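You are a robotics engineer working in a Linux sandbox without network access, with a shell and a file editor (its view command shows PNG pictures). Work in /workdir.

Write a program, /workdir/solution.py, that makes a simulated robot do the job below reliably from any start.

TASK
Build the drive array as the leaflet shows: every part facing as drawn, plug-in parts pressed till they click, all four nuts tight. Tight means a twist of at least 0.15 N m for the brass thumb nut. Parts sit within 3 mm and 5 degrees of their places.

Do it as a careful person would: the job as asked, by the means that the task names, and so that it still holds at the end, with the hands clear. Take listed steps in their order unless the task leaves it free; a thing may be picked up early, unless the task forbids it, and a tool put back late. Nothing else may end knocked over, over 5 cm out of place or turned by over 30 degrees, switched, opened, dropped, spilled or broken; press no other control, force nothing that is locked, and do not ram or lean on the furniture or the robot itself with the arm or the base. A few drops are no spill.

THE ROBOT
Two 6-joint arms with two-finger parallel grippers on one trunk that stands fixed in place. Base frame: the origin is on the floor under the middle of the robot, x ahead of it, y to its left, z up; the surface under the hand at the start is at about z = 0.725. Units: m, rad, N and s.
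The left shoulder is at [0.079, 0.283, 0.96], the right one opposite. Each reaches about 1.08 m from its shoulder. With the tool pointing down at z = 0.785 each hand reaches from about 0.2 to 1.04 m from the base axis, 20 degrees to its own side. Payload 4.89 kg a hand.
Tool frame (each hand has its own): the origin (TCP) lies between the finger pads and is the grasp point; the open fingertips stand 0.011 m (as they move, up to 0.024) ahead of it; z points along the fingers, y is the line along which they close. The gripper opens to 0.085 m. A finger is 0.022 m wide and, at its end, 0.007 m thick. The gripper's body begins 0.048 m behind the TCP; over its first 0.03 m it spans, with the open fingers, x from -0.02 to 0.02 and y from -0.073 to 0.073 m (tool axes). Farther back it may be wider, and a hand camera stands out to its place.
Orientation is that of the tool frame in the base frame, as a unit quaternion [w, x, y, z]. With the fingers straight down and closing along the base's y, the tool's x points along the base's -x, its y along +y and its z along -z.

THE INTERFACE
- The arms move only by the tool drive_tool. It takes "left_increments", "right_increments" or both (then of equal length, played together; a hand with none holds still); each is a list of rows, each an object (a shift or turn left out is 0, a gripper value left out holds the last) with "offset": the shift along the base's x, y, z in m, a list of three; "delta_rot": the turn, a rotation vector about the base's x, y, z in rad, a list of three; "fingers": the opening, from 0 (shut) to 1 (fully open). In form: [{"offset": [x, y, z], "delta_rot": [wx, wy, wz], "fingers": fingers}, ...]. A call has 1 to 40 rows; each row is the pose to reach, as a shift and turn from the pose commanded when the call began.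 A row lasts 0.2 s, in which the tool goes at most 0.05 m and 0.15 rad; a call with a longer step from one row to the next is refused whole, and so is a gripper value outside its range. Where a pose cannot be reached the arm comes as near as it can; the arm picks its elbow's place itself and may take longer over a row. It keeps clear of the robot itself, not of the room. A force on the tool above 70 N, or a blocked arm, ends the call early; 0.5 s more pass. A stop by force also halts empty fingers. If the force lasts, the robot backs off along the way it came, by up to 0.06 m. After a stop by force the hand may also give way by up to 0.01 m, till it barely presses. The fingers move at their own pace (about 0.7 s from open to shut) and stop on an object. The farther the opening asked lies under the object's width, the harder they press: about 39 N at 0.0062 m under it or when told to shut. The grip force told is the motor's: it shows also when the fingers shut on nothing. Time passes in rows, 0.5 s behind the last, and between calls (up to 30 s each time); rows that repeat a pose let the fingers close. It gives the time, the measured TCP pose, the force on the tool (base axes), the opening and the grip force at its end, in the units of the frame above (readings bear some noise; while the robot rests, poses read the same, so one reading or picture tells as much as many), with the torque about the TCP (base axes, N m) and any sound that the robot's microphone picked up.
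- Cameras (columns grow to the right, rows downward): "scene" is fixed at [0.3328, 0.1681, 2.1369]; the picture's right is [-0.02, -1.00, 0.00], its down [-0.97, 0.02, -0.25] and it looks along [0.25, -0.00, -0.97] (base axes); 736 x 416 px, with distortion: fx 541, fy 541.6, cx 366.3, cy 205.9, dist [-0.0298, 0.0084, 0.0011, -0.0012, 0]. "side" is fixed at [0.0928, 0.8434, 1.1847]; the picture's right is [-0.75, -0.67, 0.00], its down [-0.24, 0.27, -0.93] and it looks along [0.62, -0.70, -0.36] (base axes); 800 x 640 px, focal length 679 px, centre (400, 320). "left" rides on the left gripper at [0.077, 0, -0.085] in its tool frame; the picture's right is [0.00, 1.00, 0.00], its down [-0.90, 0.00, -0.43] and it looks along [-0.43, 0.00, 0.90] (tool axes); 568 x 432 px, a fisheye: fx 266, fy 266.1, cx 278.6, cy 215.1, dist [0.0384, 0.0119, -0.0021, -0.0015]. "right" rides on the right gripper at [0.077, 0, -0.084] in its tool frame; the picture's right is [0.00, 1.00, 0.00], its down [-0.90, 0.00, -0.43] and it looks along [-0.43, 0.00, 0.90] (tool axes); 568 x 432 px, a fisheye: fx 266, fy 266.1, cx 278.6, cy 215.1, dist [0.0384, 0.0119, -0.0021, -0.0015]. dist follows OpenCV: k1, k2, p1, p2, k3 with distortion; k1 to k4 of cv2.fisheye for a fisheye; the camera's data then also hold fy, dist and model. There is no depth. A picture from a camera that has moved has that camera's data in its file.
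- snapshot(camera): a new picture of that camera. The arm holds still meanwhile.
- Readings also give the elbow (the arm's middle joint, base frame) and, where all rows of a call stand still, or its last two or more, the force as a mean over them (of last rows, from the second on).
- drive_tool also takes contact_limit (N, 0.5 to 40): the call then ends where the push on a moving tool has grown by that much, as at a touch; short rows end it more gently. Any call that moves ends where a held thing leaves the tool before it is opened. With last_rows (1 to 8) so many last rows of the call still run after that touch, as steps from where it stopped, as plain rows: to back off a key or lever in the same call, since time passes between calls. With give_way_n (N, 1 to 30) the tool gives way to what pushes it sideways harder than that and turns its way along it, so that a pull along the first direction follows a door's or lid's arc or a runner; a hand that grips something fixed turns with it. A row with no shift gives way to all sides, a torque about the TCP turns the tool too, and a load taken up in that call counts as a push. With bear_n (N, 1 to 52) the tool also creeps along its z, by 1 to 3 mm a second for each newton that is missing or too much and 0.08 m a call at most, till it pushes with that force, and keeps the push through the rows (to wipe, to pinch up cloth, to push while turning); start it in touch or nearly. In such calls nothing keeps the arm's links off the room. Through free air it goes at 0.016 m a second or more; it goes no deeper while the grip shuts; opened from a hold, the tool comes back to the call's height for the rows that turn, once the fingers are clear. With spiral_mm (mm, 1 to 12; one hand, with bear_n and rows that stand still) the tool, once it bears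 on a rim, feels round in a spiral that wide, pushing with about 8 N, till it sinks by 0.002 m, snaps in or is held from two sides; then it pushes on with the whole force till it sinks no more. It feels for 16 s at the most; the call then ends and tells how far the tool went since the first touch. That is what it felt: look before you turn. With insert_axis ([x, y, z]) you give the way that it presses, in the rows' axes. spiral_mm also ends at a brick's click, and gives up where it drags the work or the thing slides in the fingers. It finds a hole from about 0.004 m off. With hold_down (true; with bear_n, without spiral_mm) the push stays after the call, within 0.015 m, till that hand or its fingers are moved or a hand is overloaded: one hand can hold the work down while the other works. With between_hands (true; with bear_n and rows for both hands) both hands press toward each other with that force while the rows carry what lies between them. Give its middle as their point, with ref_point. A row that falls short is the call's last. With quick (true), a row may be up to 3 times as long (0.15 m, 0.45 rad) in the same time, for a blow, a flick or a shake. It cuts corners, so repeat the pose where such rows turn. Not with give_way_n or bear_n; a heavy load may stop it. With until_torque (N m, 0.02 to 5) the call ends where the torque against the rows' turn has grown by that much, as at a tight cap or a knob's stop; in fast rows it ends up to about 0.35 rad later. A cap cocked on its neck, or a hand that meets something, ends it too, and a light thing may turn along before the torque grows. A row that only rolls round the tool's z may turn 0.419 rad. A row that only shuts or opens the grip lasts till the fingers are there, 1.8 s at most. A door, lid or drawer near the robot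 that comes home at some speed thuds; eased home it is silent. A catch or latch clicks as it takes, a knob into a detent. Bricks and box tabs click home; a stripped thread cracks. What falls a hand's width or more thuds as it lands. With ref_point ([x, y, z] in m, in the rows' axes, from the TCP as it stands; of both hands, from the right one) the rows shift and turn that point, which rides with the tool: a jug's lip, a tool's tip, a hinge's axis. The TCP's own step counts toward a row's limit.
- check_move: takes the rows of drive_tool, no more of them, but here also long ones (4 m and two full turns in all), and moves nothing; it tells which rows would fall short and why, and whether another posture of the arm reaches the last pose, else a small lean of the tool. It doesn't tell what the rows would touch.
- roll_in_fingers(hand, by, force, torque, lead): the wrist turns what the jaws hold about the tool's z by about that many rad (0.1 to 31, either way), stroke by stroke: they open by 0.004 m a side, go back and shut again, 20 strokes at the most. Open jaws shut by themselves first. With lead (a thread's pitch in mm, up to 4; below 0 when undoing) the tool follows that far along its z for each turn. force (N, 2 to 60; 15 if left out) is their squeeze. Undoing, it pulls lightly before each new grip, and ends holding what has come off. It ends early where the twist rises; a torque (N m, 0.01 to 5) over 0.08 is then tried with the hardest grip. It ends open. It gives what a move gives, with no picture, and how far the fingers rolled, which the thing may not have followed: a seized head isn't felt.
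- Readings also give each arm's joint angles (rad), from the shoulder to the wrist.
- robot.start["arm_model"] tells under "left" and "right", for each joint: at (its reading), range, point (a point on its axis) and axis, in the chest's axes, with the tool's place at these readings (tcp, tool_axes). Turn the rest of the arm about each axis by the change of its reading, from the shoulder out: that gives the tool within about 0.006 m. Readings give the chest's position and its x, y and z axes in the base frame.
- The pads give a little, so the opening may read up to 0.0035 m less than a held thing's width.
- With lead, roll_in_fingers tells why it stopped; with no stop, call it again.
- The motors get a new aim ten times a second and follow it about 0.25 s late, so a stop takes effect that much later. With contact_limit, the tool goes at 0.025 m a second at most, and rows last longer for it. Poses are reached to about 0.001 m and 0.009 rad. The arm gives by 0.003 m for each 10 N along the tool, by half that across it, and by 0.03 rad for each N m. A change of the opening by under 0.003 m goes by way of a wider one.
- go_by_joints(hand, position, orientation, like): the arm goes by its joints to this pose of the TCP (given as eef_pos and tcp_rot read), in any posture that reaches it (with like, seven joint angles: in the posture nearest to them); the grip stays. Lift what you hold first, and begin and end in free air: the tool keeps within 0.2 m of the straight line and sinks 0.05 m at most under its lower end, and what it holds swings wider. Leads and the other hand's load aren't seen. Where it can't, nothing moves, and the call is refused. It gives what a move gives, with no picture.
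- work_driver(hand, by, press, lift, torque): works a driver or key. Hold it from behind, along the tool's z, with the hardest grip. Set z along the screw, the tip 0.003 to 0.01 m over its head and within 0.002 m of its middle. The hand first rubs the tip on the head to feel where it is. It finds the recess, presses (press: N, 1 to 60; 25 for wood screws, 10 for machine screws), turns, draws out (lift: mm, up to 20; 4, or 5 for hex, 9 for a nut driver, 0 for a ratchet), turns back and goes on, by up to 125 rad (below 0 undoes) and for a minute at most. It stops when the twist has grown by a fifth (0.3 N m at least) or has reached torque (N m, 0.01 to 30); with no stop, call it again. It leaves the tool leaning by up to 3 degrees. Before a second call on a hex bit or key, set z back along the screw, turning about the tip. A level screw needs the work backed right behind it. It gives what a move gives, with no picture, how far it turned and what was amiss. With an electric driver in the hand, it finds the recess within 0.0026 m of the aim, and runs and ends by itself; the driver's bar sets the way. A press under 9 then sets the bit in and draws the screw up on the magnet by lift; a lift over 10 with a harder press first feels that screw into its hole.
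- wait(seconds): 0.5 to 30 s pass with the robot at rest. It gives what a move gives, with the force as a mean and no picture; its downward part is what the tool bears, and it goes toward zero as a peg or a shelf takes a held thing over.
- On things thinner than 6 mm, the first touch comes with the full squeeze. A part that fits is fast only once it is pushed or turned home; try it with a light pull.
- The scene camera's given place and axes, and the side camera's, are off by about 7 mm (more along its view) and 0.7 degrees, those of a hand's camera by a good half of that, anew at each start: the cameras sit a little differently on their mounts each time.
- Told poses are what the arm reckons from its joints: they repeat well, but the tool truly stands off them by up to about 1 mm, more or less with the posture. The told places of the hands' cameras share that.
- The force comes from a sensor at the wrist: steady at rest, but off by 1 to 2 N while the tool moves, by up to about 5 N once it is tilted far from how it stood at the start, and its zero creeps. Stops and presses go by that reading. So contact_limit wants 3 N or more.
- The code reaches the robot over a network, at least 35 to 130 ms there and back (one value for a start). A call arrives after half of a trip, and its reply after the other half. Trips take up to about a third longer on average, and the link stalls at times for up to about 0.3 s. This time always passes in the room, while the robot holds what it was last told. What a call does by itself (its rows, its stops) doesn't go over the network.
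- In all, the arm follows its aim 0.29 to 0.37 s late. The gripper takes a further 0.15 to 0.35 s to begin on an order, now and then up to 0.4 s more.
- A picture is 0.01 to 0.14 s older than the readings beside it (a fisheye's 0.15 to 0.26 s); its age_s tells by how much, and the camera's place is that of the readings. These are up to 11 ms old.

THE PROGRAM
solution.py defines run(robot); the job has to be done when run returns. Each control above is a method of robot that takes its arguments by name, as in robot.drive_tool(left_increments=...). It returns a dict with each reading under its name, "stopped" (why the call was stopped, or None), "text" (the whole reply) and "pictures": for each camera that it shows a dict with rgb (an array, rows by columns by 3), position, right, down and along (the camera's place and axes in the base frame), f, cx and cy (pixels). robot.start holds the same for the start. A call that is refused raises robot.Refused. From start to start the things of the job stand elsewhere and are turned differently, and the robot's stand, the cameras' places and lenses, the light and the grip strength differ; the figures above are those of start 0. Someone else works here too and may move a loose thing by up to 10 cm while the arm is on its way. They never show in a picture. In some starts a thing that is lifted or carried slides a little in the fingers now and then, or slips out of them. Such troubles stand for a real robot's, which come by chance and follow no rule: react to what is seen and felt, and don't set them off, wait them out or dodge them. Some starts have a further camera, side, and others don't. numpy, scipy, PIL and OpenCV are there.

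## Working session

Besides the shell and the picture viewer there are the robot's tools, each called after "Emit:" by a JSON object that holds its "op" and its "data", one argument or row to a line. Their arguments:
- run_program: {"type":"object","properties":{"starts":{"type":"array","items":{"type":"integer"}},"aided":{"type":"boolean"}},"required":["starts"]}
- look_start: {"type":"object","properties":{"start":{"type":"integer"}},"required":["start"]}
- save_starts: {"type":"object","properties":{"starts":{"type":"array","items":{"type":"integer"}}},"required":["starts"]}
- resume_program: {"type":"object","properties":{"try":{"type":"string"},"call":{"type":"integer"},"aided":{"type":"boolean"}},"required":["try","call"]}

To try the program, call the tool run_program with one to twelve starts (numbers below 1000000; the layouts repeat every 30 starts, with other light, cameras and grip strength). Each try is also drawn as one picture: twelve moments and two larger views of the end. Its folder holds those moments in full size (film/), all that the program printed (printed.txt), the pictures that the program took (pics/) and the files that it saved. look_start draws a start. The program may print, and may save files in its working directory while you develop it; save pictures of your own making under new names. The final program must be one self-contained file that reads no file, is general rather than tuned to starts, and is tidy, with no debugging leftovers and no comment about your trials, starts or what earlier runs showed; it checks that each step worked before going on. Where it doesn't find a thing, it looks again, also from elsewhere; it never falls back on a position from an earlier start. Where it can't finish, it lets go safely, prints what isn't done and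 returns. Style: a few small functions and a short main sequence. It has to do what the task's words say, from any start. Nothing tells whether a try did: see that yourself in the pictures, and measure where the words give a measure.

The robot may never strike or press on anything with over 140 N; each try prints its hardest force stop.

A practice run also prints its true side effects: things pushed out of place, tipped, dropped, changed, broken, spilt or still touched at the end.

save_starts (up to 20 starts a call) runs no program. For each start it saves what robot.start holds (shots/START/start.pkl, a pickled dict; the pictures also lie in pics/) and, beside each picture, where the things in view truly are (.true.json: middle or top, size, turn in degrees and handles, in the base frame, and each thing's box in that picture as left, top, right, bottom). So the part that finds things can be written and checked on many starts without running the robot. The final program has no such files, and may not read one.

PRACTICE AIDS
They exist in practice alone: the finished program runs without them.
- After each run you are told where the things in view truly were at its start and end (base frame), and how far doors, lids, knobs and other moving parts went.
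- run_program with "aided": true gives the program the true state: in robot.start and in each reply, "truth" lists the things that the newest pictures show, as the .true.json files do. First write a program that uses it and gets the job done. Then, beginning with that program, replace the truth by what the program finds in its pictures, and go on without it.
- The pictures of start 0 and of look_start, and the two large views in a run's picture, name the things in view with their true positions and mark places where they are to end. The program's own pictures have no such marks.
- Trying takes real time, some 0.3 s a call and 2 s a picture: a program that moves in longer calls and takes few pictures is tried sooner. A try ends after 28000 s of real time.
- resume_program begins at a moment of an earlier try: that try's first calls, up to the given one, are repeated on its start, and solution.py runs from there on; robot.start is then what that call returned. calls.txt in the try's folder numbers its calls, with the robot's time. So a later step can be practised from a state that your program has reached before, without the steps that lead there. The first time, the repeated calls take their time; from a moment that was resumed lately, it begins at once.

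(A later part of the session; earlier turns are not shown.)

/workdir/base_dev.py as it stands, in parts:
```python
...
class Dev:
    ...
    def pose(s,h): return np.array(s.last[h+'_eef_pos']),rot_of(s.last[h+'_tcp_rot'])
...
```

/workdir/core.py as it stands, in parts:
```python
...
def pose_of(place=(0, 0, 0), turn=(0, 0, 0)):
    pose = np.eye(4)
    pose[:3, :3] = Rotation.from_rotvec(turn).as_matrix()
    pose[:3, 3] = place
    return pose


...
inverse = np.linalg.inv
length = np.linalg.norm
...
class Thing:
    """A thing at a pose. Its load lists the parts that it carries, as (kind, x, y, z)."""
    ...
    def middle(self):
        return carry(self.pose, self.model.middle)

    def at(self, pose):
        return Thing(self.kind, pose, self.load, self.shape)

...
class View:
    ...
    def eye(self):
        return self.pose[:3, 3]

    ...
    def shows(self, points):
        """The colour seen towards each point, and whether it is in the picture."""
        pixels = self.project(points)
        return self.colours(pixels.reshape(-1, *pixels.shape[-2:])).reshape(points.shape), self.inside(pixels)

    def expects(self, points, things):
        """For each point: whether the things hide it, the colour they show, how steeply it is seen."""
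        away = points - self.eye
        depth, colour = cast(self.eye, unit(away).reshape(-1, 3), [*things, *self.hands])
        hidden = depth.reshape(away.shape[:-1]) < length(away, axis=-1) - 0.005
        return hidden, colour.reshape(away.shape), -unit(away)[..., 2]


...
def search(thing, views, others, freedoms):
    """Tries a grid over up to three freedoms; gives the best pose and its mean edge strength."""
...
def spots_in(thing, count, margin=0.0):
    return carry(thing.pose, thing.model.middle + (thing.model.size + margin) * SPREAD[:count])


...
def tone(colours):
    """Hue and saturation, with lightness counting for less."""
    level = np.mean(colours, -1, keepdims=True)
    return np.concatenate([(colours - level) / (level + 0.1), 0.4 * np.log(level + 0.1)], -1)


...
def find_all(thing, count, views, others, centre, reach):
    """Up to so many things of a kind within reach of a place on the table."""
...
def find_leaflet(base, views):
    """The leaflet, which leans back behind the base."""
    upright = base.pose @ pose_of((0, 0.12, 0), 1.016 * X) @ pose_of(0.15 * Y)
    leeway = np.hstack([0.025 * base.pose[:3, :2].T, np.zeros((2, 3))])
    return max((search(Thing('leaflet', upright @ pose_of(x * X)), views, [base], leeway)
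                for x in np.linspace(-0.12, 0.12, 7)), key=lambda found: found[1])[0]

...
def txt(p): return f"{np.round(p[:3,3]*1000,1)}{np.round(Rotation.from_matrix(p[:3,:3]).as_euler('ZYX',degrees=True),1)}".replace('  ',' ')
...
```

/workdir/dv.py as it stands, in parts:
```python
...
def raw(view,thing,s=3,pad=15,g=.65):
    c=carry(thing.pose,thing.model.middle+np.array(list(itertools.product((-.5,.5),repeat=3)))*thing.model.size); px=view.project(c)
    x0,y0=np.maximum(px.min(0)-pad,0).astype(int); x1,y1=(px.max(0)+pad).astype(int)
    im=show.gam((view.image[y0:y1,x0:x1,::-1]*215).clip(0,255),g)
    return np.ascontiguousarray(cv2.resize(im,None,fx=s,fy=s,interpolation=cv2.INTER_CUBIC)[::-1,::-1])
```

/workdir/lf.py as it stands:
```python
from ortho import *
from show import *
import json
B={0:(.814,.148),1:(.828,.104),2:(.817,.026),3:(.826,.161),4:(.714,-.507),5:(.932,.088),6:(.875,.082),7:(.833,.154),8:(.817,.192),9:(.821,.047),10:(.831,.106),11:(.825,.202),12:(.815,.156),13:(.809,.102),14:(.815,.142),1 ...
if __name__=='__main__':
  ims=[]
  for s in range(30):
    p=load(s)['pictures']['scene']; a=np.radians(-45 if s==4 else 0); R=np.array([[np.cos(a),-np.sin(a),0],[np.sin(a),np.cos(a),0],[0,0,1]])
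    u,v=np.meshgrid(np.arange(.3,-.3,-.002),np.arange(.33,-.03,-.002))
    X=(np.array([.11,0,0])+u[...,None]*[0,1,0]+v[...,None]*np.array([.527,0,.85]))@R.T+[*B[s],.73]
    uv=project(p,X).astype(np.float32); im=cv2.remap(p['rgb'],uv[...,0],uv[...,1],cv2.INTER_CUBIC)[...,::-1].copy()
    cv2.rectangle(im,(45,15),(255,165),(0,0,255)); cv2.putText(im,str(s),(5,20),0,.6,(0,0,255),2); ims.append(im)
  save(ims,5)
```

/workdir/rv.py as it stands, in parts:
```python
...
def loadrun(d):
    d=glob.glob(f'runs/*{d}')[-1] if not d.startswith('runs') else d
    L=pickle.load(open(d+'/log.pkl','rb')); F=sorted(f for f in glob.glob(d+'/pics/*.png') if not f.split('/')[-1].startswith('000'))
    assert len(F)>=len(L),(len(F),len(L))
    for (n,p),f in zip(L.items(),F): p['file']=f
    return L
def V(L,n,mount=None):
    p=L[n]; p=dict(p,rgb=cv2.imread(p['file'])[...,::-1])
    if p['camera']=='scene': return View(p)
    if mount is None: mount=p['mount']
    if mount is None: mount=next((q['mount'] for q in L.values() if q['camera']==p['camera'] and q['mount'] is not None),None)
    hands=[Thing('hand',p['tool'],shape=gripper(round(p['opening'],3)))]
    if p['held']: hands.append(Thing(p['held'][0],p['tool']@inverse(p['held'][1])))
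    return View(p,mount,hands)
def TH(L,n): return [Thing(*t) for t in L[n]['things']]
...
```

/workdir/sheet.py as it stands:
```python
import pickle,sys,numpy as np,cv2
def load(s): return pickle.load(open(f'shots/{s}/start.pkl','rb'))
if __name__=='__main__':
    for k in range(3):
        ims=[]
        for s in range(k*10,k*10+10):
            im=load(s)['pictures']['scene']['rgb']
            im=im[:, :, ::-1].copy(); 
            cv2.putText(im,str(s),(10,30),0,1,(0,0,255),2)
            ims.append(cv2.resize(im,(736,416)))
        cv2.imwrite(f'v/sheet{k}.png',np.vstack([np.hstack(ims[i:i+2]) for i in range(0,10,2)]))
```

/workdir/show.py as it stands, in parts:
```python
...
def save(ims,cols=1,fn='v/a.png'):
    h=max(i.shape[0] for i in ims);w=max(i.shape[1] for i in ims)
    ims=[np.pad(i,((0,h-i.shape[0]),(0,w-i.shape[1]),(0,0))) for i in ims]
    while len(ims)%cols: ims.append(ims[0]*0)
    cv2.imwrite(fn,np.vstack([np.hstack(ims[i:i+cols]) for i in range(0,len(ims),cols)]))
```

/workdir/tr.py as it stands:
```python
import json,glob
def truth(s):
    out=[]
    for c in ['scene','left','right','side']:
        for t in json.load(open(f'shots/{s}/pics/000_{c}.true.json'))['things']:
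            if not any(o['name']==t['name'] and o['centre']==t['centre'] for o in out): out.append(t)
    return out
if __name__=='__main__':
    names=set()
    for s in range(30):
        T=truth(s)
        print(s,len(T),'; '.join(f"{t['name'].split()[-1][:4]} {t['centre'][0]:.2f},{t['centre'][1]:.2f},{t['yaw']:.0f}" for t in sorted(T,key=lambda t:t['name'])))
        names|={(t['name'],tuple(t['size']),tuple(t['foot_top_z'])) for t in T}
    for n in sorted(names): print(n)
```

```bash
cd /workdir && cat lg.py rv.py pl.py show.py; ls runs; ls runs/010_start101; ls shots | tr '\n' ' '
```

```text
import re,sys,glob,numpy as np
def num(s): return np.array(s.replace('-',' -').replace('e -','e-').split(),float)
for d in sorted(glob.glob(f'runs/{sys.argv[1]}*')):
    f=d+'/notes.txt' if glob.glob(d+'/notes.txt') else d+'/printed.txt'
    print('\n'+d[5:],end=': ')
    for l in open(f):
        if m:=re.search(r"===== \('(\w+).*\) (\w)\w+ tilt (\S+) width (\S+)",l): print(f" | {m[1][:3]}{m[2].upper()}{abs(float(m[3])) or ''}",end='')
        elif m:=re.search(r'in hand.* true \[([^]]*)\] (\S+)(?: tilt (\S+))?',l):
            v=num(m[1])
            if 2.6<np.linalg.norm(v)<30 or (m[3] and float(m[3])>1 and np.linalg.norm(v)<30): print(f' H{v}T{m[3]}',end='')
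        elif m:=re.search(r'^#\d+ +(touch|spiral|press|poke) rel \[([^]]*)\]',l): print(f" {m[1][0]}{num(m[2])[2]:.0f}{'*' if 'snap' in l else ''}",end='')
        elif m:=re.search(r'^#\d+ +rolled rel \[([^]]*)\]',l): print(f" r{num(m[1])[2]:.0f}{'*' if 'asked for' in l else ''}",end='')
        elif m:=re.search(r'seated.* true \[([^]]*)\] (\S+)',l):
            v=num(m[1])
            if 2.6<np.linalg.norm(v)<30: print(f' S{v}',end='')
        elif m:=re.match(r'#(\d+) (slide|relay|clear) (\w+)',l): print(f' <{m[2]} {m[3]}>',end='')
        elif m:=re.match(r'(?:#(\d+) )?Trouble: (.*)',l): print(f' !{m[1] or ""}({m[2].replace("the ","")[:70]})',end='')
        elif 'thud' in l and '!!' in l: print(' THUD'+l.split()[0],end='')
        elif re.match(r'\w*Error|Not done|.*Refused',l): print(' '+l.strip()[:150],end='')
from dv import *
import glob,sys,core
def loadrun(d):
    d=glob.glob(f'runs/*{d}')[-1] if not d.startswith('runs') else d
    L=pickle.load(open(d+'/log.pkl','rb')); F=sorted(f for f in glob.glob(d+'/pics/*.png') if not f.split('/')[-1].startswith('000'))
    assert len(F)>=len(L),(len(F),len(L))
    for (n,p),f in zip(L.items(),F): p['file']=f
    return L
def V(L,n,mount=None):
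    p=L[n]; p=dict(p,rgb=cv2.imread(p['file'])[...,::-1])
    if p['camera']=='scene': return View(p)
    if mount is None: mount=p['mount']
    if mount is None: mount=next((q['mount'] for q in L.values() if q['camera']==p['camera'] and q['mount'] is not None),None)
    hands=[Thing('hand',p['tool'],shape=gripper(round(p['opening'],3)))]
    if p['held']: hands.append(Thing(p['held'][0],p['tool']@inverse(p['held'][1])))
    return View(p,mount,hands)
def TH(L,n): return [Thing(*t) for t in L[n]['things']]
def full(v,things=(),s=1): return overlay(v,things,s=s,box=(0,0,*v.image.shape[1::-1]))
import core,sys,time,pickle
from core import *
from tr import truth
B={0:(.814,.148),1:(.828,.104),2:(.817,.026),3:(.826,.161),4:(.714,-.507),5:(.932,.088),6:(.875,.082),7:(.833,.154),8:(.817,.192),9:(.821,.047),10:(.831,.106),11:(.825,.202),12:(.815,.156),13:(.809,.102),14:(.815,.142),15:(.806,.243),16:(.882,.046),17:(.806,.154),18:(.815,.147),19:(.883,.053),20:(.818,.21),21:(.822,.147),22:(.803,.045),23:(.812,.195),24:(.811,.254),25:(.829,.15),26:(.808,.149),27:(.816,.161),28:(.916,.104),29:(.828,.029)}
def P(x,y,yaw,z=TABLE): return pose_of((x,y,z),(0,0,np.radians(yaw)))
class R: pass
def world(s):
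    r=R(); r.start=pickle.load(open(f'shots/{s}/start.pkl','rb')); b=core._Bench(r); base=b.base
    x,y=B[s]
    if s!=4: x=round((x-.815)/.05)*.05+.815; y=round(y/.05)*.05
    base.pose=P(x,y,-135 if s==4 else -90); b.things=[base,Thing('wall',base.pose),Thing('leaflet',base.pose@pose_of((0,.126,0),1.016*X)@pose_of(.15*Y))]; parts=[]
    for t in truth(s):
        kind=NAMES.get(t['name'],t['name'])
        if kind not in SOLIDS: continue
        p=P(*t['centre'][:2],t['yaw'],t['foot_top_z'][0])
        if kind=='fan' and t['tilt']>3:
            p=pose_of(t['centre'],np.radians(t['yaw'])*Z)@pose_of(turn=np.radians(t['tilt'])*(X*(-1) if t['tilt']>30 else Y))@pose_of(-.03*Z)
        if not any(q.kind==kind and length(q.pose[:3,3]-p[:3,3])<.005 for q in parts): parts.append(Thing(kind,p))
    for kind in HOLDS:
        if kind=='tray':
            q=next(p for p in parts if p.kind in('dust filter','boot stick')); sl=next(x for x in HOLDS[kind] if x[0]==q.kind); p=q.pose@pose_of(-np.array(sl[1:])*MM)
        else:
            d=[p for p in parts if p.kind=='drive']; p=d[0].pose.copy(); p[:3,3]=np.mean([q.pose[:3,3] for q in d],0)-.008*Z
        b.things.append(Thing(kind,p,HOLDS[kind]))
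    b.things+=[p for p in parts if p.kind in LOOSE]; b.missing=[]
    b.arms=[a for a in b.arms if length(a.root-base.middle)<1.12]
    g=table_grid((0,-.2),.4,.025,-TABLE).reshape(-1,3); b.spots=carry(base.pose,g[g[:,1]>-.2])
    return b
out=[]
def take(b,plan):
    b.arms.sort(key=lambda a:a is not plan.arm)
    if plan.slot: plan.thing.load=tuple(s for s in plan.thing.load if s!=plan.slot)
    else: b.things.remove(plan.thing)
def aside(b,plan):
    b.arms.sort(key=lambda a:a is not plan.arm); plan.thing.pose=plan.goal; out.append(f'[{plan.thing.kind[:3]}{plan.arm.side[0].upper()}{plan.cost:.1f}]')
core.put_aside=aside; core.note=lambda *a:None
def drag(bench,plan):
    thing=plan.thing; bench.arms.sort(key=lambda a:a is not plan.arm)
    sh=(plan.goal-thing.pose)[:3,3]; bench.slid[thing]+=sh; out.append(f'<{thing.kind}{np.rint(sh@thing.pose[:3,:2]*1000)}{plan.arm.side[0].upper()}{plan.cost:.1f}>'); thing.pose=plan.goal
core.drag=drag
if __name__=='__main__':
  for s in map(int,sys.argv[1:]):
    b=world(s); out.clear(); t0=time.time()
    make_room(b)
    for seat in SEATS:
        if not sources(b.things,seat[0]): out.append('-')
        else:
            try: q=plan_seat(b,seat); take(b,q); out.append(f'{seat[0][:2]}{q.arm.side[0].upper()}{q.cost:.1f}')
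            except Trouble: out.append(f'**{seat[0][:6]}**')
        b.base.load+=(seat,)
    print(s,f'{time.time()-t0:.0f}s',' '.join(out),flush=True)
import numpy as np,cv2
def gam(im,g=.6): return (255*(im/255.)**g).astype(np.uint8)
def crop(p,x0,y0,x1,y1,s,g=.6):
    return cv2.resize(gam(p['rgb'][::-1,::-1,::-1][y0:y1,x0:x1],g),None,fx=s,fy=s,interpolation=cv2.INTER_CUBIC)
def save(ims,cols=1,fn='v/a.png'):
    h=max(i.shape[0] for i in ims);w=max(i.shape[1] for i in ims)
    ims=[np.pad(i,((0,h-i.shape[0]),(0,w-i.shape[1]),(0,0))) for i in ims]
    while len(ims)%cols: ims.append(ims[0]*0)
    cv2.imwrite(fn,np.vstack([np.hstack(ims[i:i+cols]) for i in range(0,len(ims),cols)]))
003_start0
004_start24
005_start9
006_start22
007_start22
008_start30
008_start31
008_start32
008_start33
008_start34
008_start35
008_start36
008_start37
008_start38
008_start39
008_start42
008_start58
009_start62
009_start63
009_start64
009_start65
009_start66
009_start69
009_start72
009_start74
009_start80
009_start82
009_start84
009_start88
010_start101
010_start105
010_start108
010_start112
calls.txt
film
film.png
log.pkl
pics
printed.txt
solution.py
0 1 10 11 12 13 14 15 16 17 18 19 2 20 21 22 23 24 25 26 27 28 29 3 4 5 6 7 8 9 
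```

```bash
cd /workdir && cat dv.py; python lg.py 010; echo; sed -n 1,75p runs/010_start108/printed.txt | cut -c1-260
```

```text
from core import *
import pickle, show
def overlay(view,things,others=(),s=3,pad=25,box=None):
    im=cv2.resize(show.gam((view.image[...,::-1]*215).clip(0,255),.65),None,fx=s,fy=s,interpolation=cv2.INTER_CUBIC); P=[]
    for t in things:
        e=Edges(view,t,[o for o in [*things,*others] if o is not t])
        if not len(e.local): continue
        px=view.project(carry(t.pose,e.local)); off,st=e.nearest(t.pose,3); P.append(px)
        for p,o,q in zip(px,off,st): cv2.circle(im,tuple(np.rint((p+.5)*s-.5).astype(int)),1 if s>2 else 0,(0,255,255) if abs(o)<1.2 and q>.35 else (0,0,255),-1)
    if box is None:
        P=np.vstack(P) if P else np.array([[0,0],[568,432]]); box=(*np.maximum(P.min(0)-pad,0),*(P.max(0)+pad))
    x0,y0,x1,y1=[int(v*s) for v in box]; im=im[y0:y1,x0:x1]
    return np.ascontiguousarray(im[::-1,::-1] if view.fisheye else im)
def handview(p,opening=0.085,mount=np.eye(4)):
    v=View(p,mount); c=np.eye(4); c[:3,:3]=np.array([[0,1,0],[-.9026,0,-.4305],[-.4305,0,.9026]]).T; c[:3,3]=[.0765,0,-.084]
    v.hands=[Thing('hand',v.pose@inverse(c),shape=gripper(opening))]; return v
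def P(x,y,yaw,z=TABLE): return pose_of((x,y,z),(0,0,np.radians(yaw)))
def txt(t): 
    r=Rotation.from_matrix(t.pose[:3,:3]).as_euler('ZYX',degrees=True)
    return f"{t.kind} {np.round(t.pose[:3,3]*1000,1)} {np.round(r,2)}"
def runview(p):
    v=View(p,p['mount'],[Thing('hand',p['tool'],shape=gripper(round(p['opening'],3)))]); return v
def runthings(p): return [Thing(*t) for t in p['things']]
def raw(view,thing,s=3,pad=15,g=.65):
    c=carry(thing.pose,thing.model.middle+np.array(list(itertools.product((-.5,.5),repeat=3)))*thing.model.size); px=view.project(c)
    x0,y0=np.maximum(px.min(0)-pad,0).astype(int); x1,y1=(px.max(0)+pad).astype(int)
    im=show.gam((view.image[y0:y1,x0:x1,::-1]*215).clip(0,255),g)
    return np.ascontiguousarray(cv2.resize(im,None,fx=s,fy=s,interpolation=cv2.INTER_CUBIC)[::-1,::-1])

010_start101:  | batL t-0* | memL t10 s-1* | memL t10 s-0* | heaL t-0* | booL0.2 t6 s0* | conL0.2 t12 s-0* | fanL t1 s0 <relay fan> !(left arm was stopped: stopped in row 14 (left hand): force on tool pas) <relay fan> !(fan had been moved) !(fan cannot be brought to its seat) !(fan cannot be brought to its seat) | dusR0.4 t-0 s-0 | driL !(drive needs another grip) | driL !(drive needs another grip) | driL !(drive needs another grip) | driL !(drive needs another grip) | driL !(drive needs another grip) | driL !(drive needs another grip) | driL !(drive needs another grip) | driL !(drive needs another grip) | driL !(drive needs another grip) | driL !(drive needs another grip) | driL !(drive needs another grip) | driL !(drive needs another grip) | driL !(drive needs another grip) | driL !(drive needs another grip) | driL !(drive needs another grip) | driL !(drive needs another grip) | topL t11 s-0 S[ 1.8 -2.   0. ] | nutL t6 r4 r1 r-0* | nutL t6 r4 r1 r1* | nutL t6 r4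 r1 r0* !(nut cannot be brought to its seat) !(nut cannot be brought to its seat) !(nut cannot be brought to its seat) !(nut cannot be brought to its seat)
010_start105:  | batL t-0* | memL t10 s0* | memL t11 s0* | heaL t-1* | booL t7 s-0* | conL0.2 t12 s-4* | fanL t2 s0 | fanL t14 s0 | dusL0.2 H[ 0.8 -0.3 -6.5]TNone H[ 0.4 -0.1 -6.3]TNone t6 s6 | driL !(drive needs another grip) | driL !(drive needs another grip) | driL !(drive needs another grip) | driL !(drive needs another grip) | driL !(drive needs another grip) | driL !(drive needs another grip) | driL !(drive needs another grip) | driL !(drive needs another grip) | driL !(drive needs another grip) | driL !(drive needs another grip) | driL !(drive needs another grip) | driL !(drive needs another grip) | driL !(drive needs another grip) | driL !(drive needs another grip) | driL !(drive needs another grip) | driL !(drive needs another grip) | topL t0 s-3 | nutL t6 r2 r-0 r-1* S[-2.7  0.6 -0. ] | nutL t6 r4 r2 r2* | nutL t5 r4 r1 r-0* | nutL t6 r7 r5 r4 r4*
010_start108:  <slide base> | batL !(battery had been moved) | batL t6 s0* | memL t10 s0* | memL t10 s0* | heaL t1 s0* | booL0.2 t6 s-1* | conL0.2 t13 s-0* | fanL t1 s1 | fanL0.2 t22 s-0 | dusR t0 s-0 | driL !(drive needs another grip) | driL !(drive needs another grip) | driL !(drive needs another grip) | driL !(drive needs another grip) | driL !(drive needs another grip) | driL !(drive needs another grip) | driL !(drive needs another grip) | driL !(drive needs another grip) | driL !(drive needs another grip) | driL !(drive needs another grip) | driL !(drive needs another grip) | driL !(drive needs another grip) | driL !(drive needs another grip) | driL !(drive needs another grip) | driL !(drive needs another grip) | driL !(drive needs another grip) | topL t0 s-1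 | nutL t6 r4 r2 r2* | nutL t6 r4 r2 r2* | nutL t6 r3 r1 r0* | nutL t7 r5 r3 r2*
010_start112:  <slide base> | batR t6 s-1* | memR t8 s-16* | memR t9 s-9* | heaR t4 s-8* | booR t6 s-1* | conR0.2 t12 s-22* | fanR0.4 t24 s0 S[-3.   0.4  0. ] <relay fan> | fanR0.2 t18 s1 | dusR t23 s-1 | driR0.2 !(drive needs another grip) | driR0.2 !(drive needs another grip) | driR0.2 !(drive needs another grip) | driR0.2 !(drive needs another grip) | driR !(drive needs another grip) | driR !(drive needs another grip) | driR !(drive needs another grip) | driR !(drive needs another grip) | driR !(drive needs another grip) | driR !(drive needs another grip) | driR !(drive needs another grip) | driR !(drive needs another grip) | driR !(drive needs another grip) | driR !(drive needs another grip) | driR !(drive needs another grip) | driR !(drive needs another grip) | topL !(fingers missed top plate) | topL !(top plate had been moved) | topL t0 s-0 | nutL t6 r4 r2 r1* | nutL t6 r4 r3 r2* !(nut cannot be brought to its seat) !(nut cannot be brought to its seat) !(nut cannot be brought to its seat) !(nut cannot be brought to its seat) | nutL t6 r4 r3 r3*
#5 first look at base base [814.7 150.2 725. ][-90.  0.  0.] 43,69 0.35793798398180654
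#18 calibrated base [815.1 150.6 725. ][-89.9  0.  0. ]  [ 1.7 0.5 -6.6][ 0.2 -0.  0.1]
#22 first look at base base [818.1 150.1 725. ][-89.6  0.  0. ] 51,71 0.43195191833288377
#35 calibrated base [815.6 150.4 725. ][-90.1  0.  0. ]  [ 0. -0.2 1.8][ 0.1 -0.  0.4]
#39 found tray [841.3 -85.6 725. ][-86.3  0.  0. ] 68,79
#39 found rack [646.3 -65.9 725. ][-78.1  0.  0. ] 54,69
#39 found top plate [782.5 381.8 725. ][2.5 0. 0. ] 89,45
#39 found heat sink [623.9 243.4 725. ][-148.1  0.   0. ] 68,88
#39 found battery [636.7 45. 725. ][-94.  0.  0.] 80,80
#39 found fan [ 667.7 -230.8 726.7][ 8.9 -0. -1.4] 96,90
#39 found fan [ 767.2 -206.3 725.5][15.3 -0.3 -1.5] 96,87
#39 found nut [624.5 425.6 725. ][5.6 0. 0. ] 92,76
#39 found nut [669.7 525. 725. ][-9.3 0.  0. ] 88,77
#39 found nut [659.4 116.4 725. ][20.7 0.  0. ] 98,75
#39 found nut [631.6 186.9 725. ][-9.4 0.  0. ] 72,52
#39 slide base [815.6 150.4 725. ][-90.1  0.  0. ]  [-0.02  0.    0.  ]
#41 locate base [815.4 150.8 725. ][-90.  0.  0.] 77,65 0.62 by [-0.4 -0.2 0. ][0. 0. 0.]
#43 locate base [815.4 150.6 725. ][-90.1  0.  0. ] 72,67 0.59 by [0.3 0. 0. ][-0. 0. 0.]
#45   shut [769.1 162.6 801.3][ 89.9 -0. 179.8] F [ 0.1 -0.7  0.8] open 8.1 grip 34.8 
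#46   slid [752.8 163.4 801.4][ 90.2  0. 179.4] F [11.5  0.3  0.2] open 8.1 grip 34.4 
#49 locate base [799.4 151.3 725. ][-89.9  0.  0. ] 80,64 0.64 by [0.1 0.2 0. ][0.2 0. 0. ]
#49 ===== ('battery', 66.1, 64.1, 24) left tilt 0 width 0.018000000000000002 0.036000000000000004 0.029 0.25
#52 locate battery [636.6 45.4 725. ][-94.  0.  0.] 75,79 0.67 by [-0.4 -0.2 0. ][-0. 0. 0.]
#54 locate battery [636.5 45.4 725. ][-93.9  0.  0. ] 38,40 0.24 by [-0. -0. 0.][0.1 0. 0. ]
#62 found battery [598.8 119.3 725. ][-93.6  0.  0. ] 75,71
Trouble: the battery had been moved
#63 ===== ('battery', 66.1, 64.1, 24) left tilt 0 width 0.018000000000000002 0.036000000000000004 0.029 0.25
#66 locate battery [598.4 119. 725. ][-94.3  0.  0. ] 86,86 0.8 by [ 0.4 -0.4 0. ][-0.7 0.  0. ]
#68 locate battery [598.3 119.1 725. ][-94.3  0.  0. ] 83,89 0.78 by [-0.1 -0.  0. ][0.1 0. 0. ]
#70   shut [598.4 119.5 759.9][ -94.1  0. -179.7] F [0.3 0.2 0.5] open 18.1 grip 34.7 
#73 locate base [799.1 151.7 725. ][-89.9  0.  0. ] 74,51 0.53 by [-0.4 -0.2 0. ][-0.1 0.  0. ]
#73    in hand [-1.  0. -1.7][ 0.  0.1 -0. ] 0.59 true [ 1.4  0.1 -0.4] -0 size [50. 18. 20.]
#75 locate base [799.3 151.4 725. ][-89.9  0.  0. ] 70,51 0.5 by [0.3 0.1 0. ][0. 0. 0.]
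#75    in hand [-1.1 0. -1.4][0. 0.2 0. ] 0.8 true [ 1.5 -0.2 -0.1] -0 size [50. 18. 20.]
#76   over rel [-0.5 -0.5 12.6][ 0.3 -0.1 -0.1] F [ 0.3 -0.2  0.1] open 18.1 grip 34.9 
#77   touch rel [-0.6 -0.3 5.7][ 0.2 -0. -0.2] F [ 0.1  0.  -0.4] open 18.1 grip 34.7 CONTACT5
  !!#78 drive_tool the left tool went since the first touch: [0.0, 0.0003, -0.0008] | heard: snap | stopped in row 3 (left hand): it sank and bears again, or is held from two sides; the commanded pose is now the measured one
#78   spiral rel [-0.7 -0.1 0.3][ 0.2 -0.  0.2] F [-0.3 -0.3  1.7] open 18.1 grip 34.9 the left tool went since the first touch: [0.0, 0.0003, -0.0008] | heard: snap | stopped in row 3 (left hand): it sank and bears again, or is held from two sides; the comman
#81    seated [-0.7 -0.2 -1.4][ 0.3 -0.5 0. ] 1.0 0.76 true [ 0.4 -0.5 -0.1] -0 size [50. 18. 20.]
#81 ===== ('memory module', 64, -5.2, 25.5) left tilt 0 width 0.004 0.022 0.022 0.03
#84 locate tray [841.8 -85.2 725. ][-86.3  0.  0. ] 73,82 0.66 by [-0.4 0.6 0. ][-0. 0. 0.]
#86 locate tray [842. -85.4 725. ][-86.2  0.  0. ] 72,79 0.64 by [0.3 0.1 0. ][0.1 0. 0. ]
#88   shut [783.7 -48.7 778.5][ 93.8  0. 180. ] F [-0.4 -0.6  0.3] open 4.3 grip 31.8 
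#91 locate base [800.2 152.2 725. ][-89.9  0.  0. ] 76,60 0.59 by [-0.7 1.  0. ][0.1 0. 0. ]
#91    in hand [-2. -0.  2.9][-0. -4.7 -0. ] 0.67 true [ 1.3 -0.3  0.2] -0 size [68.  4. 30.]
#93 locate base [799.9 151.8 725. ][-89.9  0.  0. ] 72,62 0.57 by [ 0.4 -0.3 0. ][-0. 0. 0.]
#93    in hand [ 5.3 0. -4.4][ 0. -2.4 -0. ] 0.53 true [ 0.6 -0.5  0. ] -0 size [68.  4. 30.]
#94   over rel [ 0. -0.1 19.9][ 0. -0.1 -0.4] F [ 0.1 -0.6  0.2] open 4.3 grip 31.4 
#95   touch rel [ 0.5 0.6 10. ][0. 0.1 0.1] F [ 0.4 -0.7 -0.9] open 4.3 grip 31.1 CONTACT6
  !!#96 drive_tool the left tool went since the first touch: [0.0003, -0.0001, -0.0087] | heard: snap | stopped in row 3 (left hand): it sank and bears again, or is held from two sides; the commanded pose is now the measured one
#96   spiral rel [0.5 0.1 0.4][ 0.  0.2 -0.8] F [ 0.5 -0.1  2. ] open 4.3 grip 31.4 the left tool went since the first touch: [0.0003, -0.0001, -0.0087] | heard: snap | stopped in row 3 (left hand): it sank and bears again, or is held from two sides; the comma
#99    seated [0.6 0.9 0.3][-0.3 0.  0.9] 0.79 0.91 true [ 0.7 -0.9  0.5] -0 size [68.  4. 30.]
#99 ===== ('memory module', 64, -26.2, 25.5) left tilt 0 width 0.004 0.022 0.011 0.33
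#101 locate tray [842.4 -85.2 725. ][-86.3  0.  0. ] 72,83 0.66 by [-0.2 0.5 0. ][-0.1 0.  0. ]
#103 locate tray [842.6 -85.2 725. ][-86.5  0.  0. ] 65,82 0.59 by [0.1 0.2 0. ][-0.2 0.  0. ]
#105   shut [ 790. -129.5 779. ][ 93.3  0. 180. ] F [ 0.2 -0.5  0.4] open 4.3 grip 31.5 
#108 locate base [799.5 151.7 725. ][-89.9  0.  0. ] 78,62 0.61 by [ 0. -0.4 0. ][-0. 0. 0.]
#108    in hand [-4.2 0.  4.9][-0. -4. 0.] 0.7 true [ 0.8 -0.6  0. ] -0 size [68.  4. 30.]
#110 locate base [799.8 151.5 725. ][-89.9  0.  0. ] 72,63 0.57 by [0.2 0.3 0. ][0. 0. 0.]
#110    in hand [ 7.1 0. -4.9][ 0. -2.1 -0. ] 0.42 true [ 0.7 -0.7  0.1] 0 size [68.  4. 30.]
#111   over rel [-0.2 0. 19.5][-0.1 0.1 -0.1] F [-0.2 -0.5  0.1] open 4.3 grip 32.2 
#112   touch rel [0.2 0.4 9.5][-0.1 -0.1 0.1] F [ 1.  -0.7 -0.9] open 4.3 grip 32.0 CONTACT6
  !!#113 drive_tool the left tool went since the first touch: [0.0002, 0.0001, -0.0088] | heard: snap | stopped in row 3 (left hand): it sank and bears again, or is held from two sides; the commanded pose is now the measured one
#113   spiral rel [ 0.2 -0.2 0. ][ 0.  0. -0.6] F [0.3 0.2 1.7] open 4.3 grip 32.0 the left tool went since the first touch: [0.0002, 0.0001, -0.0088] | heard: snap | stopped in row 3 (left hand): it sank and bears again, or is held from two sides; the command
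#116    seated [ 0.5 -0.3 0.4][-0. -0. -0.1] 0.72 0.9 true [ 1.5 -0.7  0.5] -0 size [68.  4. 30.]
#116 ===== ('heat sink', 66.1, 28, 26.3) left tilt 0 width 0.04 0.057999999999999996 0.057999999999999996 0.37
#118 locate heat sink [623.7 242.6 725. ][-147.  0.  0.] 92,88 0.86 by [0.5 0.6 0. ][1.1 0. 0. ]
#120 locate heat sink [624. 242.3 725. ][-146.8  0.   0. ] 76,84 0.7 by [-0.  0.5 0. ][0.1 0. 0. ]
#122   shut [620.3 247.1 759.9][ 1.229e+02 -1.000e-01 1.799e+02] F [-0.2 -0.2  0.9] open 40.0 grip 35.3 
#125 locate base [799.5 151.5 725. ][-89.7  0.  0. ] 79,61 0.62 by [ 0. -0.3 0. ][0.1 0. 0. ]
#125    in hand [-0. -0.7 1.2][ 0.  0. -3.2] 0.77 true [ 1.  -1.1 -0.4] -0 size [40. 40. 24.]
#127 locate base [799.6 151.6 725. ][-89.8  0.  0. ] 72,63 0.57 by [-0.  0.1 0. ][-0.1 0.  0. ]
#127    in hand [ 0. -1.1 3.6][0. 0. 4.2] 0.54 true [ 0.6 -0.4 -0.5] -0 size [40. 40. 24.]
#128   over rel [ 0.1 -0.2 9.6][0.1 0.1 0.1] F [-0.3 -0.4 -1.3] open 40.0 grip 34.7 
#129   touch rel [0.1 0.4 1.3][0.1 0.1 0.1] F [ 0.6 -0.8  1.2] open 40.0 grip 35.0 CONTACT5
```

View /workdir/runs/010_start108/film.png

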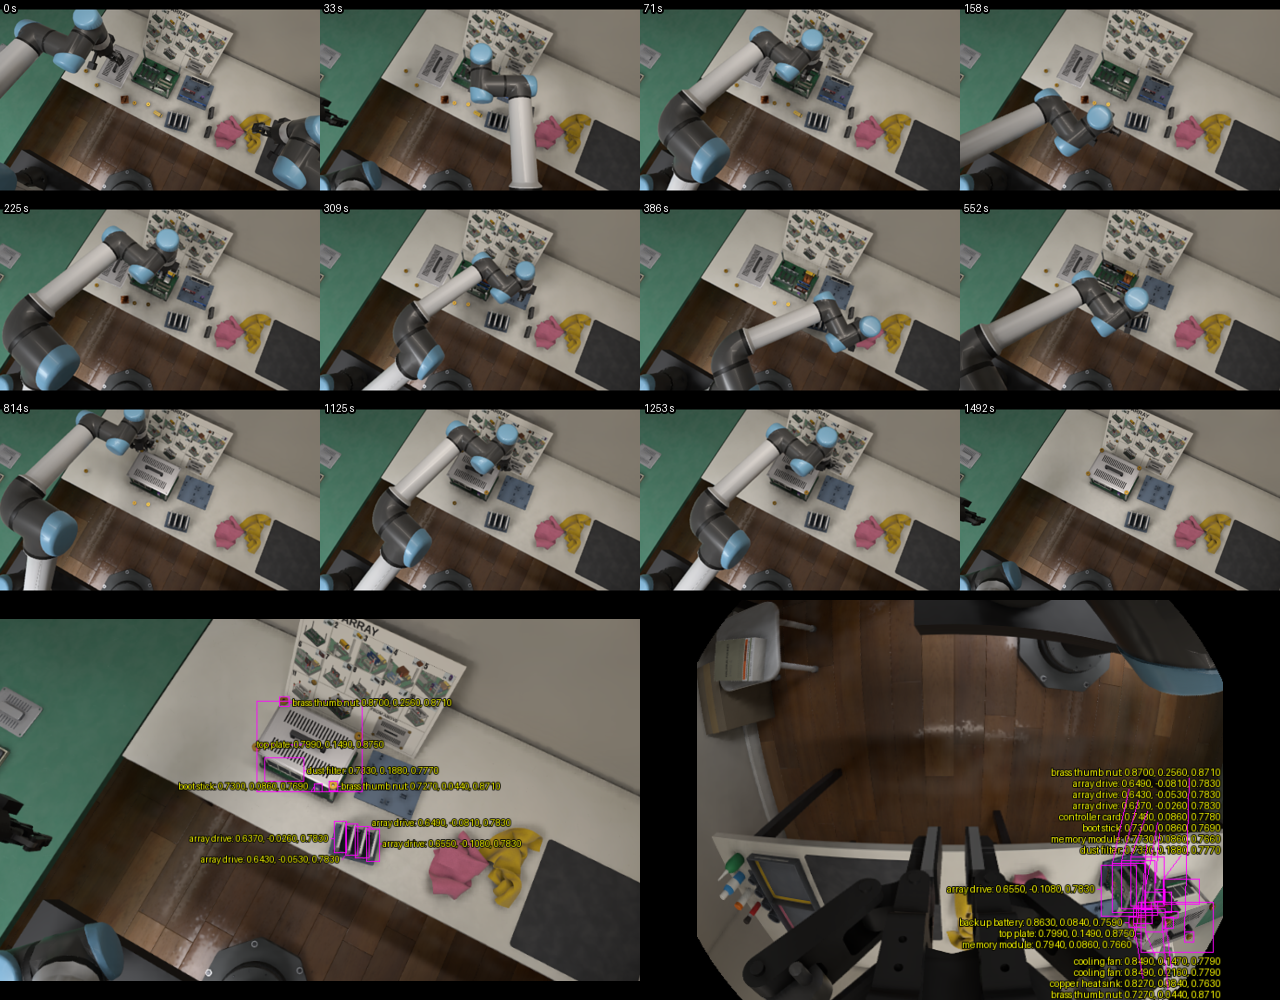

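```bash
cd /workdir && export OMP_NUM_THREADS=1 OPENBLAS_NUM_THREADS=1 && cat > t1.py <<'E'
from rv import *
for s in (101,105,108,112):
    L=loadrun(f'010_start{s}'); ns=list(L)
    n0=next(n for n in ns if any(t[0]=='rack' for t in L[n]['things']))
    th=TH(L,n0); rack=next(t for t in th if t.kind=='rack'); others=[t for t in th if t is not rack]
    print(s,txt(rack),{t['yaw'] for n in ns[:20] for t in L[n]['truth'] or [] if 'drive' in t['name']})
    twin=rack.at(rack.pose@pose_of(turn=np.pi*Z)); spots=spots_in(rack,600); out=[]
    for n in ns[1:]:
        if n>n0 and length(L[n]['tool'][:2,3]-rack.middle[:2])>.08: continue
        v=V(L,n); seen,inside=v.shows(spots)
        own,other=(length(tone(seen)-tone(v.expects(spots,[one,*others])[1]),axis=1) for one in (rack,twin))
        out.append(f'{n}:{np.nansum((other-own)*inside):.0f}')
    print(' '.join(out[:24]))
E
python t1.py
```

```text
101 rack [648.2 -34.3 725. ] [-101.24    0.      0.  ] {-101.0}
5:66 7:-0 9:-22 12:11 14:25 16:-32 18:55 21:38 23:0 26:0 28:5 30:32 32:-38 34:57 36:0 38:75 40:0 148:1 211:-48 215:57 219:-49 223:58 227:-48 231:57
105 rack [677.6  10.5 725. ] [-76.34   0.     0.  ] {-76.0}
5:83 7:6 9:-31 12:3 14:45 16:4 18:83 21:31 23:0 26:-2 28:-10 30:14 32:-33 34:65 36:0 38:86 40:29 168:56 206:-35 210:57 214:-36 218:59 222:-35 226:57
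108 rack [646.3 -65.9 725. ] [-78.06   0.     0.  ] {-78.0}
5:67 7:0 9:-21 12:25 14:30 16:-12 18:87 22:24 24:0 27:-1 29:25 31:25 33:-22 35:71 37:0 39:81 41:0 59:33 173:-5 235:-21 239:59 243:-21 247:59 251:-20
112 rack [ 683.9 -192.3  725. ] [-68.42   0.     0.  ] {-68.0}
5:31 7:0 9:-34 12:-21 14:37 16:-3 18:83 21:41 23:0 26:-27 28:-15 30:69 32:11 34:85 36:0 38:-11 40:0 232:-16 236:51 240:-13 244:53 248:-17 252:54 256:-16
```

```bash
cd /workdir && export OMP_NUM_THREADS=1 OPENBLAS_NUM_THREADS=1 && cat > t1.py <<'E'
from rv import *
ims=[]
for s,ns in ((101,(211,215,32,38)),(112,(232,236,9,34))):
    L=loadrun(f'010_start{s}')
    th=TH(L,ns[0]); rack=next(t for t in th if t.kind=='rack')
    for n in ns:
        im=raw(V(L,n),rack,s=3,pad=2); k=330/max(im.shape[:2]); ims.append(cv2.resize(im,None,fx=k,fy=k,interpolation=cv2.INTER_AREA))
show.save(ims,4)
E
python t1.py
```

```text
(no output)
```

View /workdir/v/a.png

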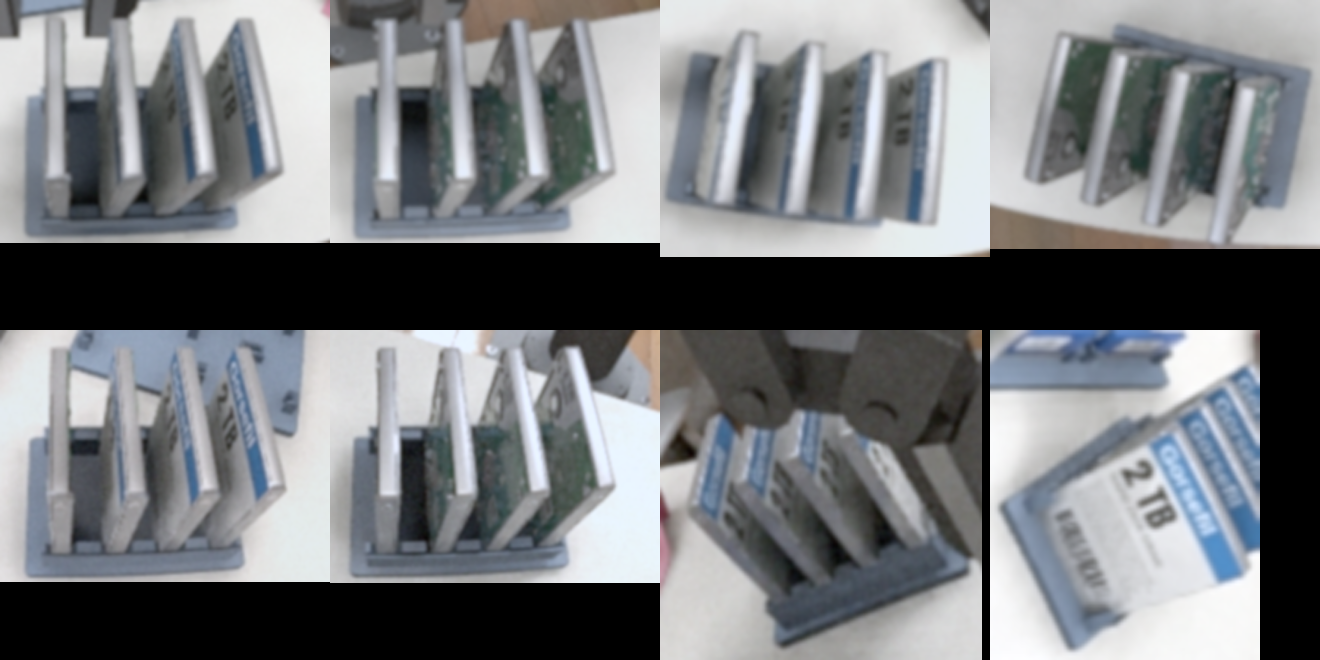

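```bash
cd /workdir && export OMP_NUM_THREADS=1 OPENBLAS_NUM_THREADS=1 && cat > t1.py <<'E'
from rv import *
def lead(thing,v,others):
    twin=thing.at(thing.pose@pose_of(turn=np.pi*Z)); spots=spots_in(thing,600)
    seen,inside=v.shows(spots)
    own,other=(tone(v.expects(spots,[one,*others])[1])[:,:3] for one in (thing,twin))
    t=tone(seen)[:,:3]
    a=np.nansum((length(t-other,axis=1)-length(t-own,axis=1))*inside)
    d=(own-other)[inside]; ok=np.isfinite(d[:,0])
    b=np.nansum(t[inside]*d)
    return f'{a:.0f}/{b:.0f}'
for s in (101,105,108,112):
    L=loadrun(f'010_start{s}'); ns=list(L)
    n0=next(n for n in ns if any(t[0]=='rack' for t in L[n]['things']))
    th=TH(L,n0)
    for rack in [t for t in th if t.kind in('rack','battery','fan')]:
      others=[t for t in th if t is not rack]; out=[]
      for n in ns[1:]:
        if n>n0 and (rack.kind!='rack' or length(L[n]['tool'][:2,3]-rack.middle[:2])>.08): continue
        out.append(lead(rack,V(L,n),others))
      print(s,rack.kind,' '.join(out[:21]))
E
python t1.py
```

```text
101 rack 35/28 0/-0 2/7 12/2 13/28 1/8 24/27 17/-0 0/0 0/0 3/-0 2/28 -4/6 14/16 0/0 36/1 0/0 12/2 2/4 24/1 -3/4
101 battery 30/17 20/20 27/23 0/0 22/23 26/24 40/10 43/22 17/18 0/0 0/0 16/20 22/22 40/12 21/7 0/0 20/14
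101 fan 50/-0 0/0 34/-0 38/-0 40/-0 43/-0 38/0 0/0 0/0 37/-0 0/0 40/0 43/0 26/0 0/0 18/-0 0/0
101 fan 0/0 0/0 0/0 0/0 0/0 0/0 0/0 0/0 41/2 0/0 0/0 0/0 0/0 0/0 -3/0 20/1 29/-1
105 rack 29/37 2/-0 -9/5 7/18 9/36 0/13 28/33 18/3 0/0 1/-0 8/1 3/32 -2/10 21/23 0/0 42/1 11/19 26/1 7/5 18/1 7/5
105 battery 23/12 39/12 20/14 12/9 34/14 27/16 15/9 43/14 25/14 25/2 24/11 49/16 23/14 24/7 16/5 22/12 49/27
105 fan 8/11 0/0 -26/13 -1/0 -4/6 25/32 17/22 0/0 0/0 0/0 0/0 0/0 23/31 0/0 0/0 -3/2 0/0
105 fan 17/26 10/-0 12/-0 -10/-0 -8/1 15/-0 20/32 22/33 -6/3 -2/1 -6/7 -3/4 16/-0 18/29 0/0 42/-2 13/28
108 rack 24/21 0/-0 5/1 8/1 12/24 3/8 34/39 14/0 0/0 -0/-0 9/3 13/22 4/6 26/24 0/0 42/1 0/0 20/1 7/4 7/6 24/1
108 battery 16/16 46/15 27/7 28/12 52/17 39/19 12/13 26/25 29/21 27/9 28/11 52/17 46/19 17/21 0/0 15/20 30/22
108 fan 0/0 0/0 45/0 0/0 45/0 46/0 7/0 0/0 0/0 42/1 43/1 16/0 47/1 0/0 0/0 28/0 0/0
108 fan 47/1 0/0 43/1 10/0 52/1 45/1 47/1 0/0 0/0 44/1 45/1 52/1 46/1 48/1 0/0 24/0 0/0
112 rack 13/1 0/0 2/3 4/2 3/30 -1/13 26/25 18/2 0/0 5/4 3/4 29/38 6/16 28/25 0/0 3/4 0/0 7/5 20/1 8/5 21/1
112 battery 23/10 30/19 19/20 22/22 31/7 41/22 24/5 20/10 26/22 27/24 25/23 50/15 42/23 29/9 25/35 33/11 40/32
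112 fan 8/21 0/0 0/0 9/19 0/0 0/0 13/23 21/26 0/0 0/0 8/13 0/0 5/17 17/22 0/0 14/27 0/0
112 fan -9/18 0/0 -2/0 -1/-0 15/24 10/23 12/25 17/29 0/0 -1/0 -1/1 20/26 15/25 17/28 0/0 18/26 0/0
```

```bash
cd /workdir && export OMP_NUM_THREADS=1 OPENBLAS_NUM_THREADS=1 && cat > t1.py <<'E'
from rv import *
import sys
for d in sorted(glob.glob('runs/009*')+glob.glob('runs/010*'))[int(sys.argv[1])::2]:
    L=loadrun(d); ns=list(L)
    if '010' in d: ns=[n for n in ns if n<42]
    sv=V(L,ns[0]); b0=find_all(Thing('base',np.eye(4)),1,[sv],[],(.7,0),.9)[0]
    lf=find_leaflet(b0,[sv]); rel=inverse(b0.pose)@lf.pose
    n0=next(n for n in ns if L[n]['mount'] is not None and L[n]['camera']==L[ns[-1]]['camera']) if '010' in d else ns[-1]
    base=next(t for t in TH(L,n0) if t.kind=='base'); lf=lf.at(base.pose@rel)
    views=[V(L,n) for n in ns[1:] if L[n]['camera']==L[ns[-1]]['camera']]
    fr=np.hstack([0.02*base.pose[:3,:2].T,np.zeros((2,3))])
    l2,sc=search(lf,views,[base],fr)
    print(d[5:],np.round(rel[:3,3]*1000),np.round((inverse(base.pose)@l2.pose)[:3,3]*1000),round(sc,2),len(views),flush=True)
E
(python t1.py 0 & python t1.py 1; wait) 2>&1 | sort
```

```text
                  ~~~~^^^^^^^^^^^^^^^^^^^
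                  ~~~~^^^^^^^^^^^^^^^^^^^
    L=loadrun(d); ns=list(L)
    L=loadrun(d); ns=list(L)
    L=pickle.load(open(d+'/log.pkl','rb')); F=sorted(f for f in glob.glob(d+'/pics/*.png') if not f.split('/')[-1].startswith('000'))
    L=pickle.load(open(d+'/log.pkl','rb')); F=sorted(f for f in glob.glob(d+'/pics/*.png') if not f.split('/')[-1].startswith('000'))
  File "/workdir/rv.py", line 5, in loadrun
  File "/workdir/rv.py", line 5, in loadrun
  File "/workdir/t1.py", line 4, in <module>
  File "/workdir/t1.py", line 4, in <module>
FileNotFoundError: [Errno 2] No such file or directory: 'runs/009_start62/log.pkl'
FileNotFoundError: [Errno 2] No such file or directory: 'runs/009_start63/log.pkl'
Traceback (most recent call last):
Traceback (most recent call last):
```

```bash
cd /workdir && cat sv2.py; ls runs/009_start62 runs/008_start30; cat sv.py | head -30
```

```text
from dv import *
import time,sys,os
from tr import truth
NAMES={'backup battery':'battery','copper heat sink':'heat sink','cooling fan':'fan','array drive':'drive','brass thumb nut':'nut'}
def pr(t): return ','.join(f'{100*x:.0f}' for x in getattr(t,'parts',()))
def data(s):
    D=pickle.load(open(f'runs/009_start{s}/pics.pkl','rb')); D.pop('mounts'); ps=list(D.values())
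    fn=f'/tmp/cal{s}.pkl'; scene=View(ps[0])
    if not os.path.exists(fn):
        base=find_all(Thing('base',np.eye(4)),1,[scene],[],(.7,0),.9)[0]; print('scene',pr(base),txt(base)); leaf=inverse(base.pose)@find_leaflet(base,[scene]).pose
        for k in range(1,len(ps)-8,5):
            vs=[runview(dict(p,mount=None)) for p in ps[k:k+5]]
            base,sure=find_at(base,base.middle,vs[:1],[]); print(' first',pr(base),txt(base))
            m,base=calibrate(vs,base,[]); print('  cal',txt(base))
        pickle.dump((m,base.pose,leaf),open(fn,'wb'))
    m,b,leaf=pickle.load(open(fn,'rb'))
    if not os.path.exists(fn+'2'):
        m,b=calibrate([runview(dict(p,mount=m)) for p in ps[-13:-4]],Thing('base',b),[]); pickle.dump((m,b.pose,leaf),open(fn+'2','wb'))
    m,b,leaf=pickle.load(open(fn+'2','rb'))
    V=[runview(dict(p,mount=m)) for p in ps[-13:]]
    if not os.path.exists(fn+'3'):
        l=find_leaflet(Thing('base',b),[V[6],V[7]]); print((inverse(b)@l.pose)[:3,3].round(3),leaf[:3,3].round(3)); pickle.dump(l.pose,open(fn+'3','wb'))
    return scene,V,[Thing('base',b),Thing('leaflet',pickle.load(open(fn+'3','rb'))),Thing('wall',b)]
if __name__=='__main__':
  ims=[]
  for s in map(int,sys.argv[1:]):
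    scene,V,T=data(s); t=time.time(); tr=truth(s%30); out=[]
    for kind,n in (('tray',1),('rack',1),('top plate',1),('heat sink',1),('battery',1),('fan',2),('nut',4)):
        q=Thing(kind,np.eye(4),HOLDS.get(kind,())); F=find_all(q,n,V[:9],T,T[0].middle,.6); T+=F
        o=kind[-4:]
        for th in F:
            c=[(length((np.array(x['centre'])-th.middle)[:2])*1000,x['yaw']) for x in tr if NAMES.get(x['name'],x['name'])==th.kind]
            o+=' '+pr(th)
            if kind in('tray','rack'): o+=f'@{np.degrees(yaw_of(th.pose)):.0f}'
            elif c and kind!='nut': e,y=min(c); o+=f'/{e:.0f}mm{(np.degrees(yaw_of(th.pose))-y+90)%360-90:.0f}d'+(f'T{np.degrees(np.arccos(th.pose[2,2])):.0f}' if kind=='fan' else '')
        if len(F)<n: o+=' MISSING'
        r=[x for x in q.rest if hasattr(x,'parts')]
        if r: o+=f' [{len(q.rest)}:{pr(max(r,key=lambda x:np.prod(x.parts)))}]'
        out.append(o)
    print(s,f'{time.time()-t:.0f}s',' | '.join(out),flush=True)
    pickle.dump([(t.kind,t.pose,t.load) for t in T],open(f'/tmp/T{s}.pkl','wb'))
runs/008_start30:
calls.txt
film
film.png
pics
pics.pkl
printed.txt
solution.py

runs/009_start62:
calls.txt
film
film.png
pics
pics.pkl
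printed.txt
solution.py
from dv import *
import time,sys
from lf import B
from tr import truth
from sheet import load
NAMES={'backup battery':'battery','copper heat sink':'heat sink','cooling fan':'fan','array drive':'drive','brass thumb nut':'nut'}
def survey(v):
    T=find_all(Thing('base',np.eye(4)),1,v,[],(.7,0),.9)
    base=T[0]; T.append(find_leaflet(base,v)); T[-1].sure=0
    for kind,n in (('tray',1),('rack',1),('top plate',1),('heat sink',1),('battery',1),('fan',2),('nut',4)):
        q=Thing(kind,np.eye(4),model_of(kind,HOLDS.get(kind,()))); T+=find_all(q,n,v,T,base.middle,.6); T[-1].rest=q.rest
    return T
def pr(t): return ','.join(f'{100*x:.0f}' for x in getattr(t,'parts',()))
if __name__=='__main__':
  ims=[]
  for s in map(int,sys.argv[1:]):
    p=pickle.load(open(f'runs/008_start{s}/pics.pkl','rb'))['scene'] if s>=30 else load(s)['pictures']['scene']
    v=View(p); t=time.time(); T=survey(v); tr=truth(s%30); out=[]
    for th in T:
        c=[np.array(x['centre']) for x in tr if NAMES.get(x['name'],x['name'])==th.kind]
        e=min(length((x-th.middle)[:2]) for x in c)*1000 if c and th.kind!='nut' else length(th.middle[:2]-B[s%30])*1000 if th.kind=='base' else -1
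        out.append(f"{th.kind[-4:]} {pr(th)}"+(f"/{e:.0f}" if e>=0 else '')+(f"@{np.degrees(yaw_of(th.pose)):.0f}" if th.kind in('base','tray','rack') else '')+(f' [{pr(th.rest[0])}]' if getattr(th,'rest',0) else ''))
    print(s,f'{time.time()-t:.0f}s',len(T),' '.join(out),flush=True)
    ims.append(overlay(v,T,s=2,pad=10))
  show.save(ims[:4],2)
```

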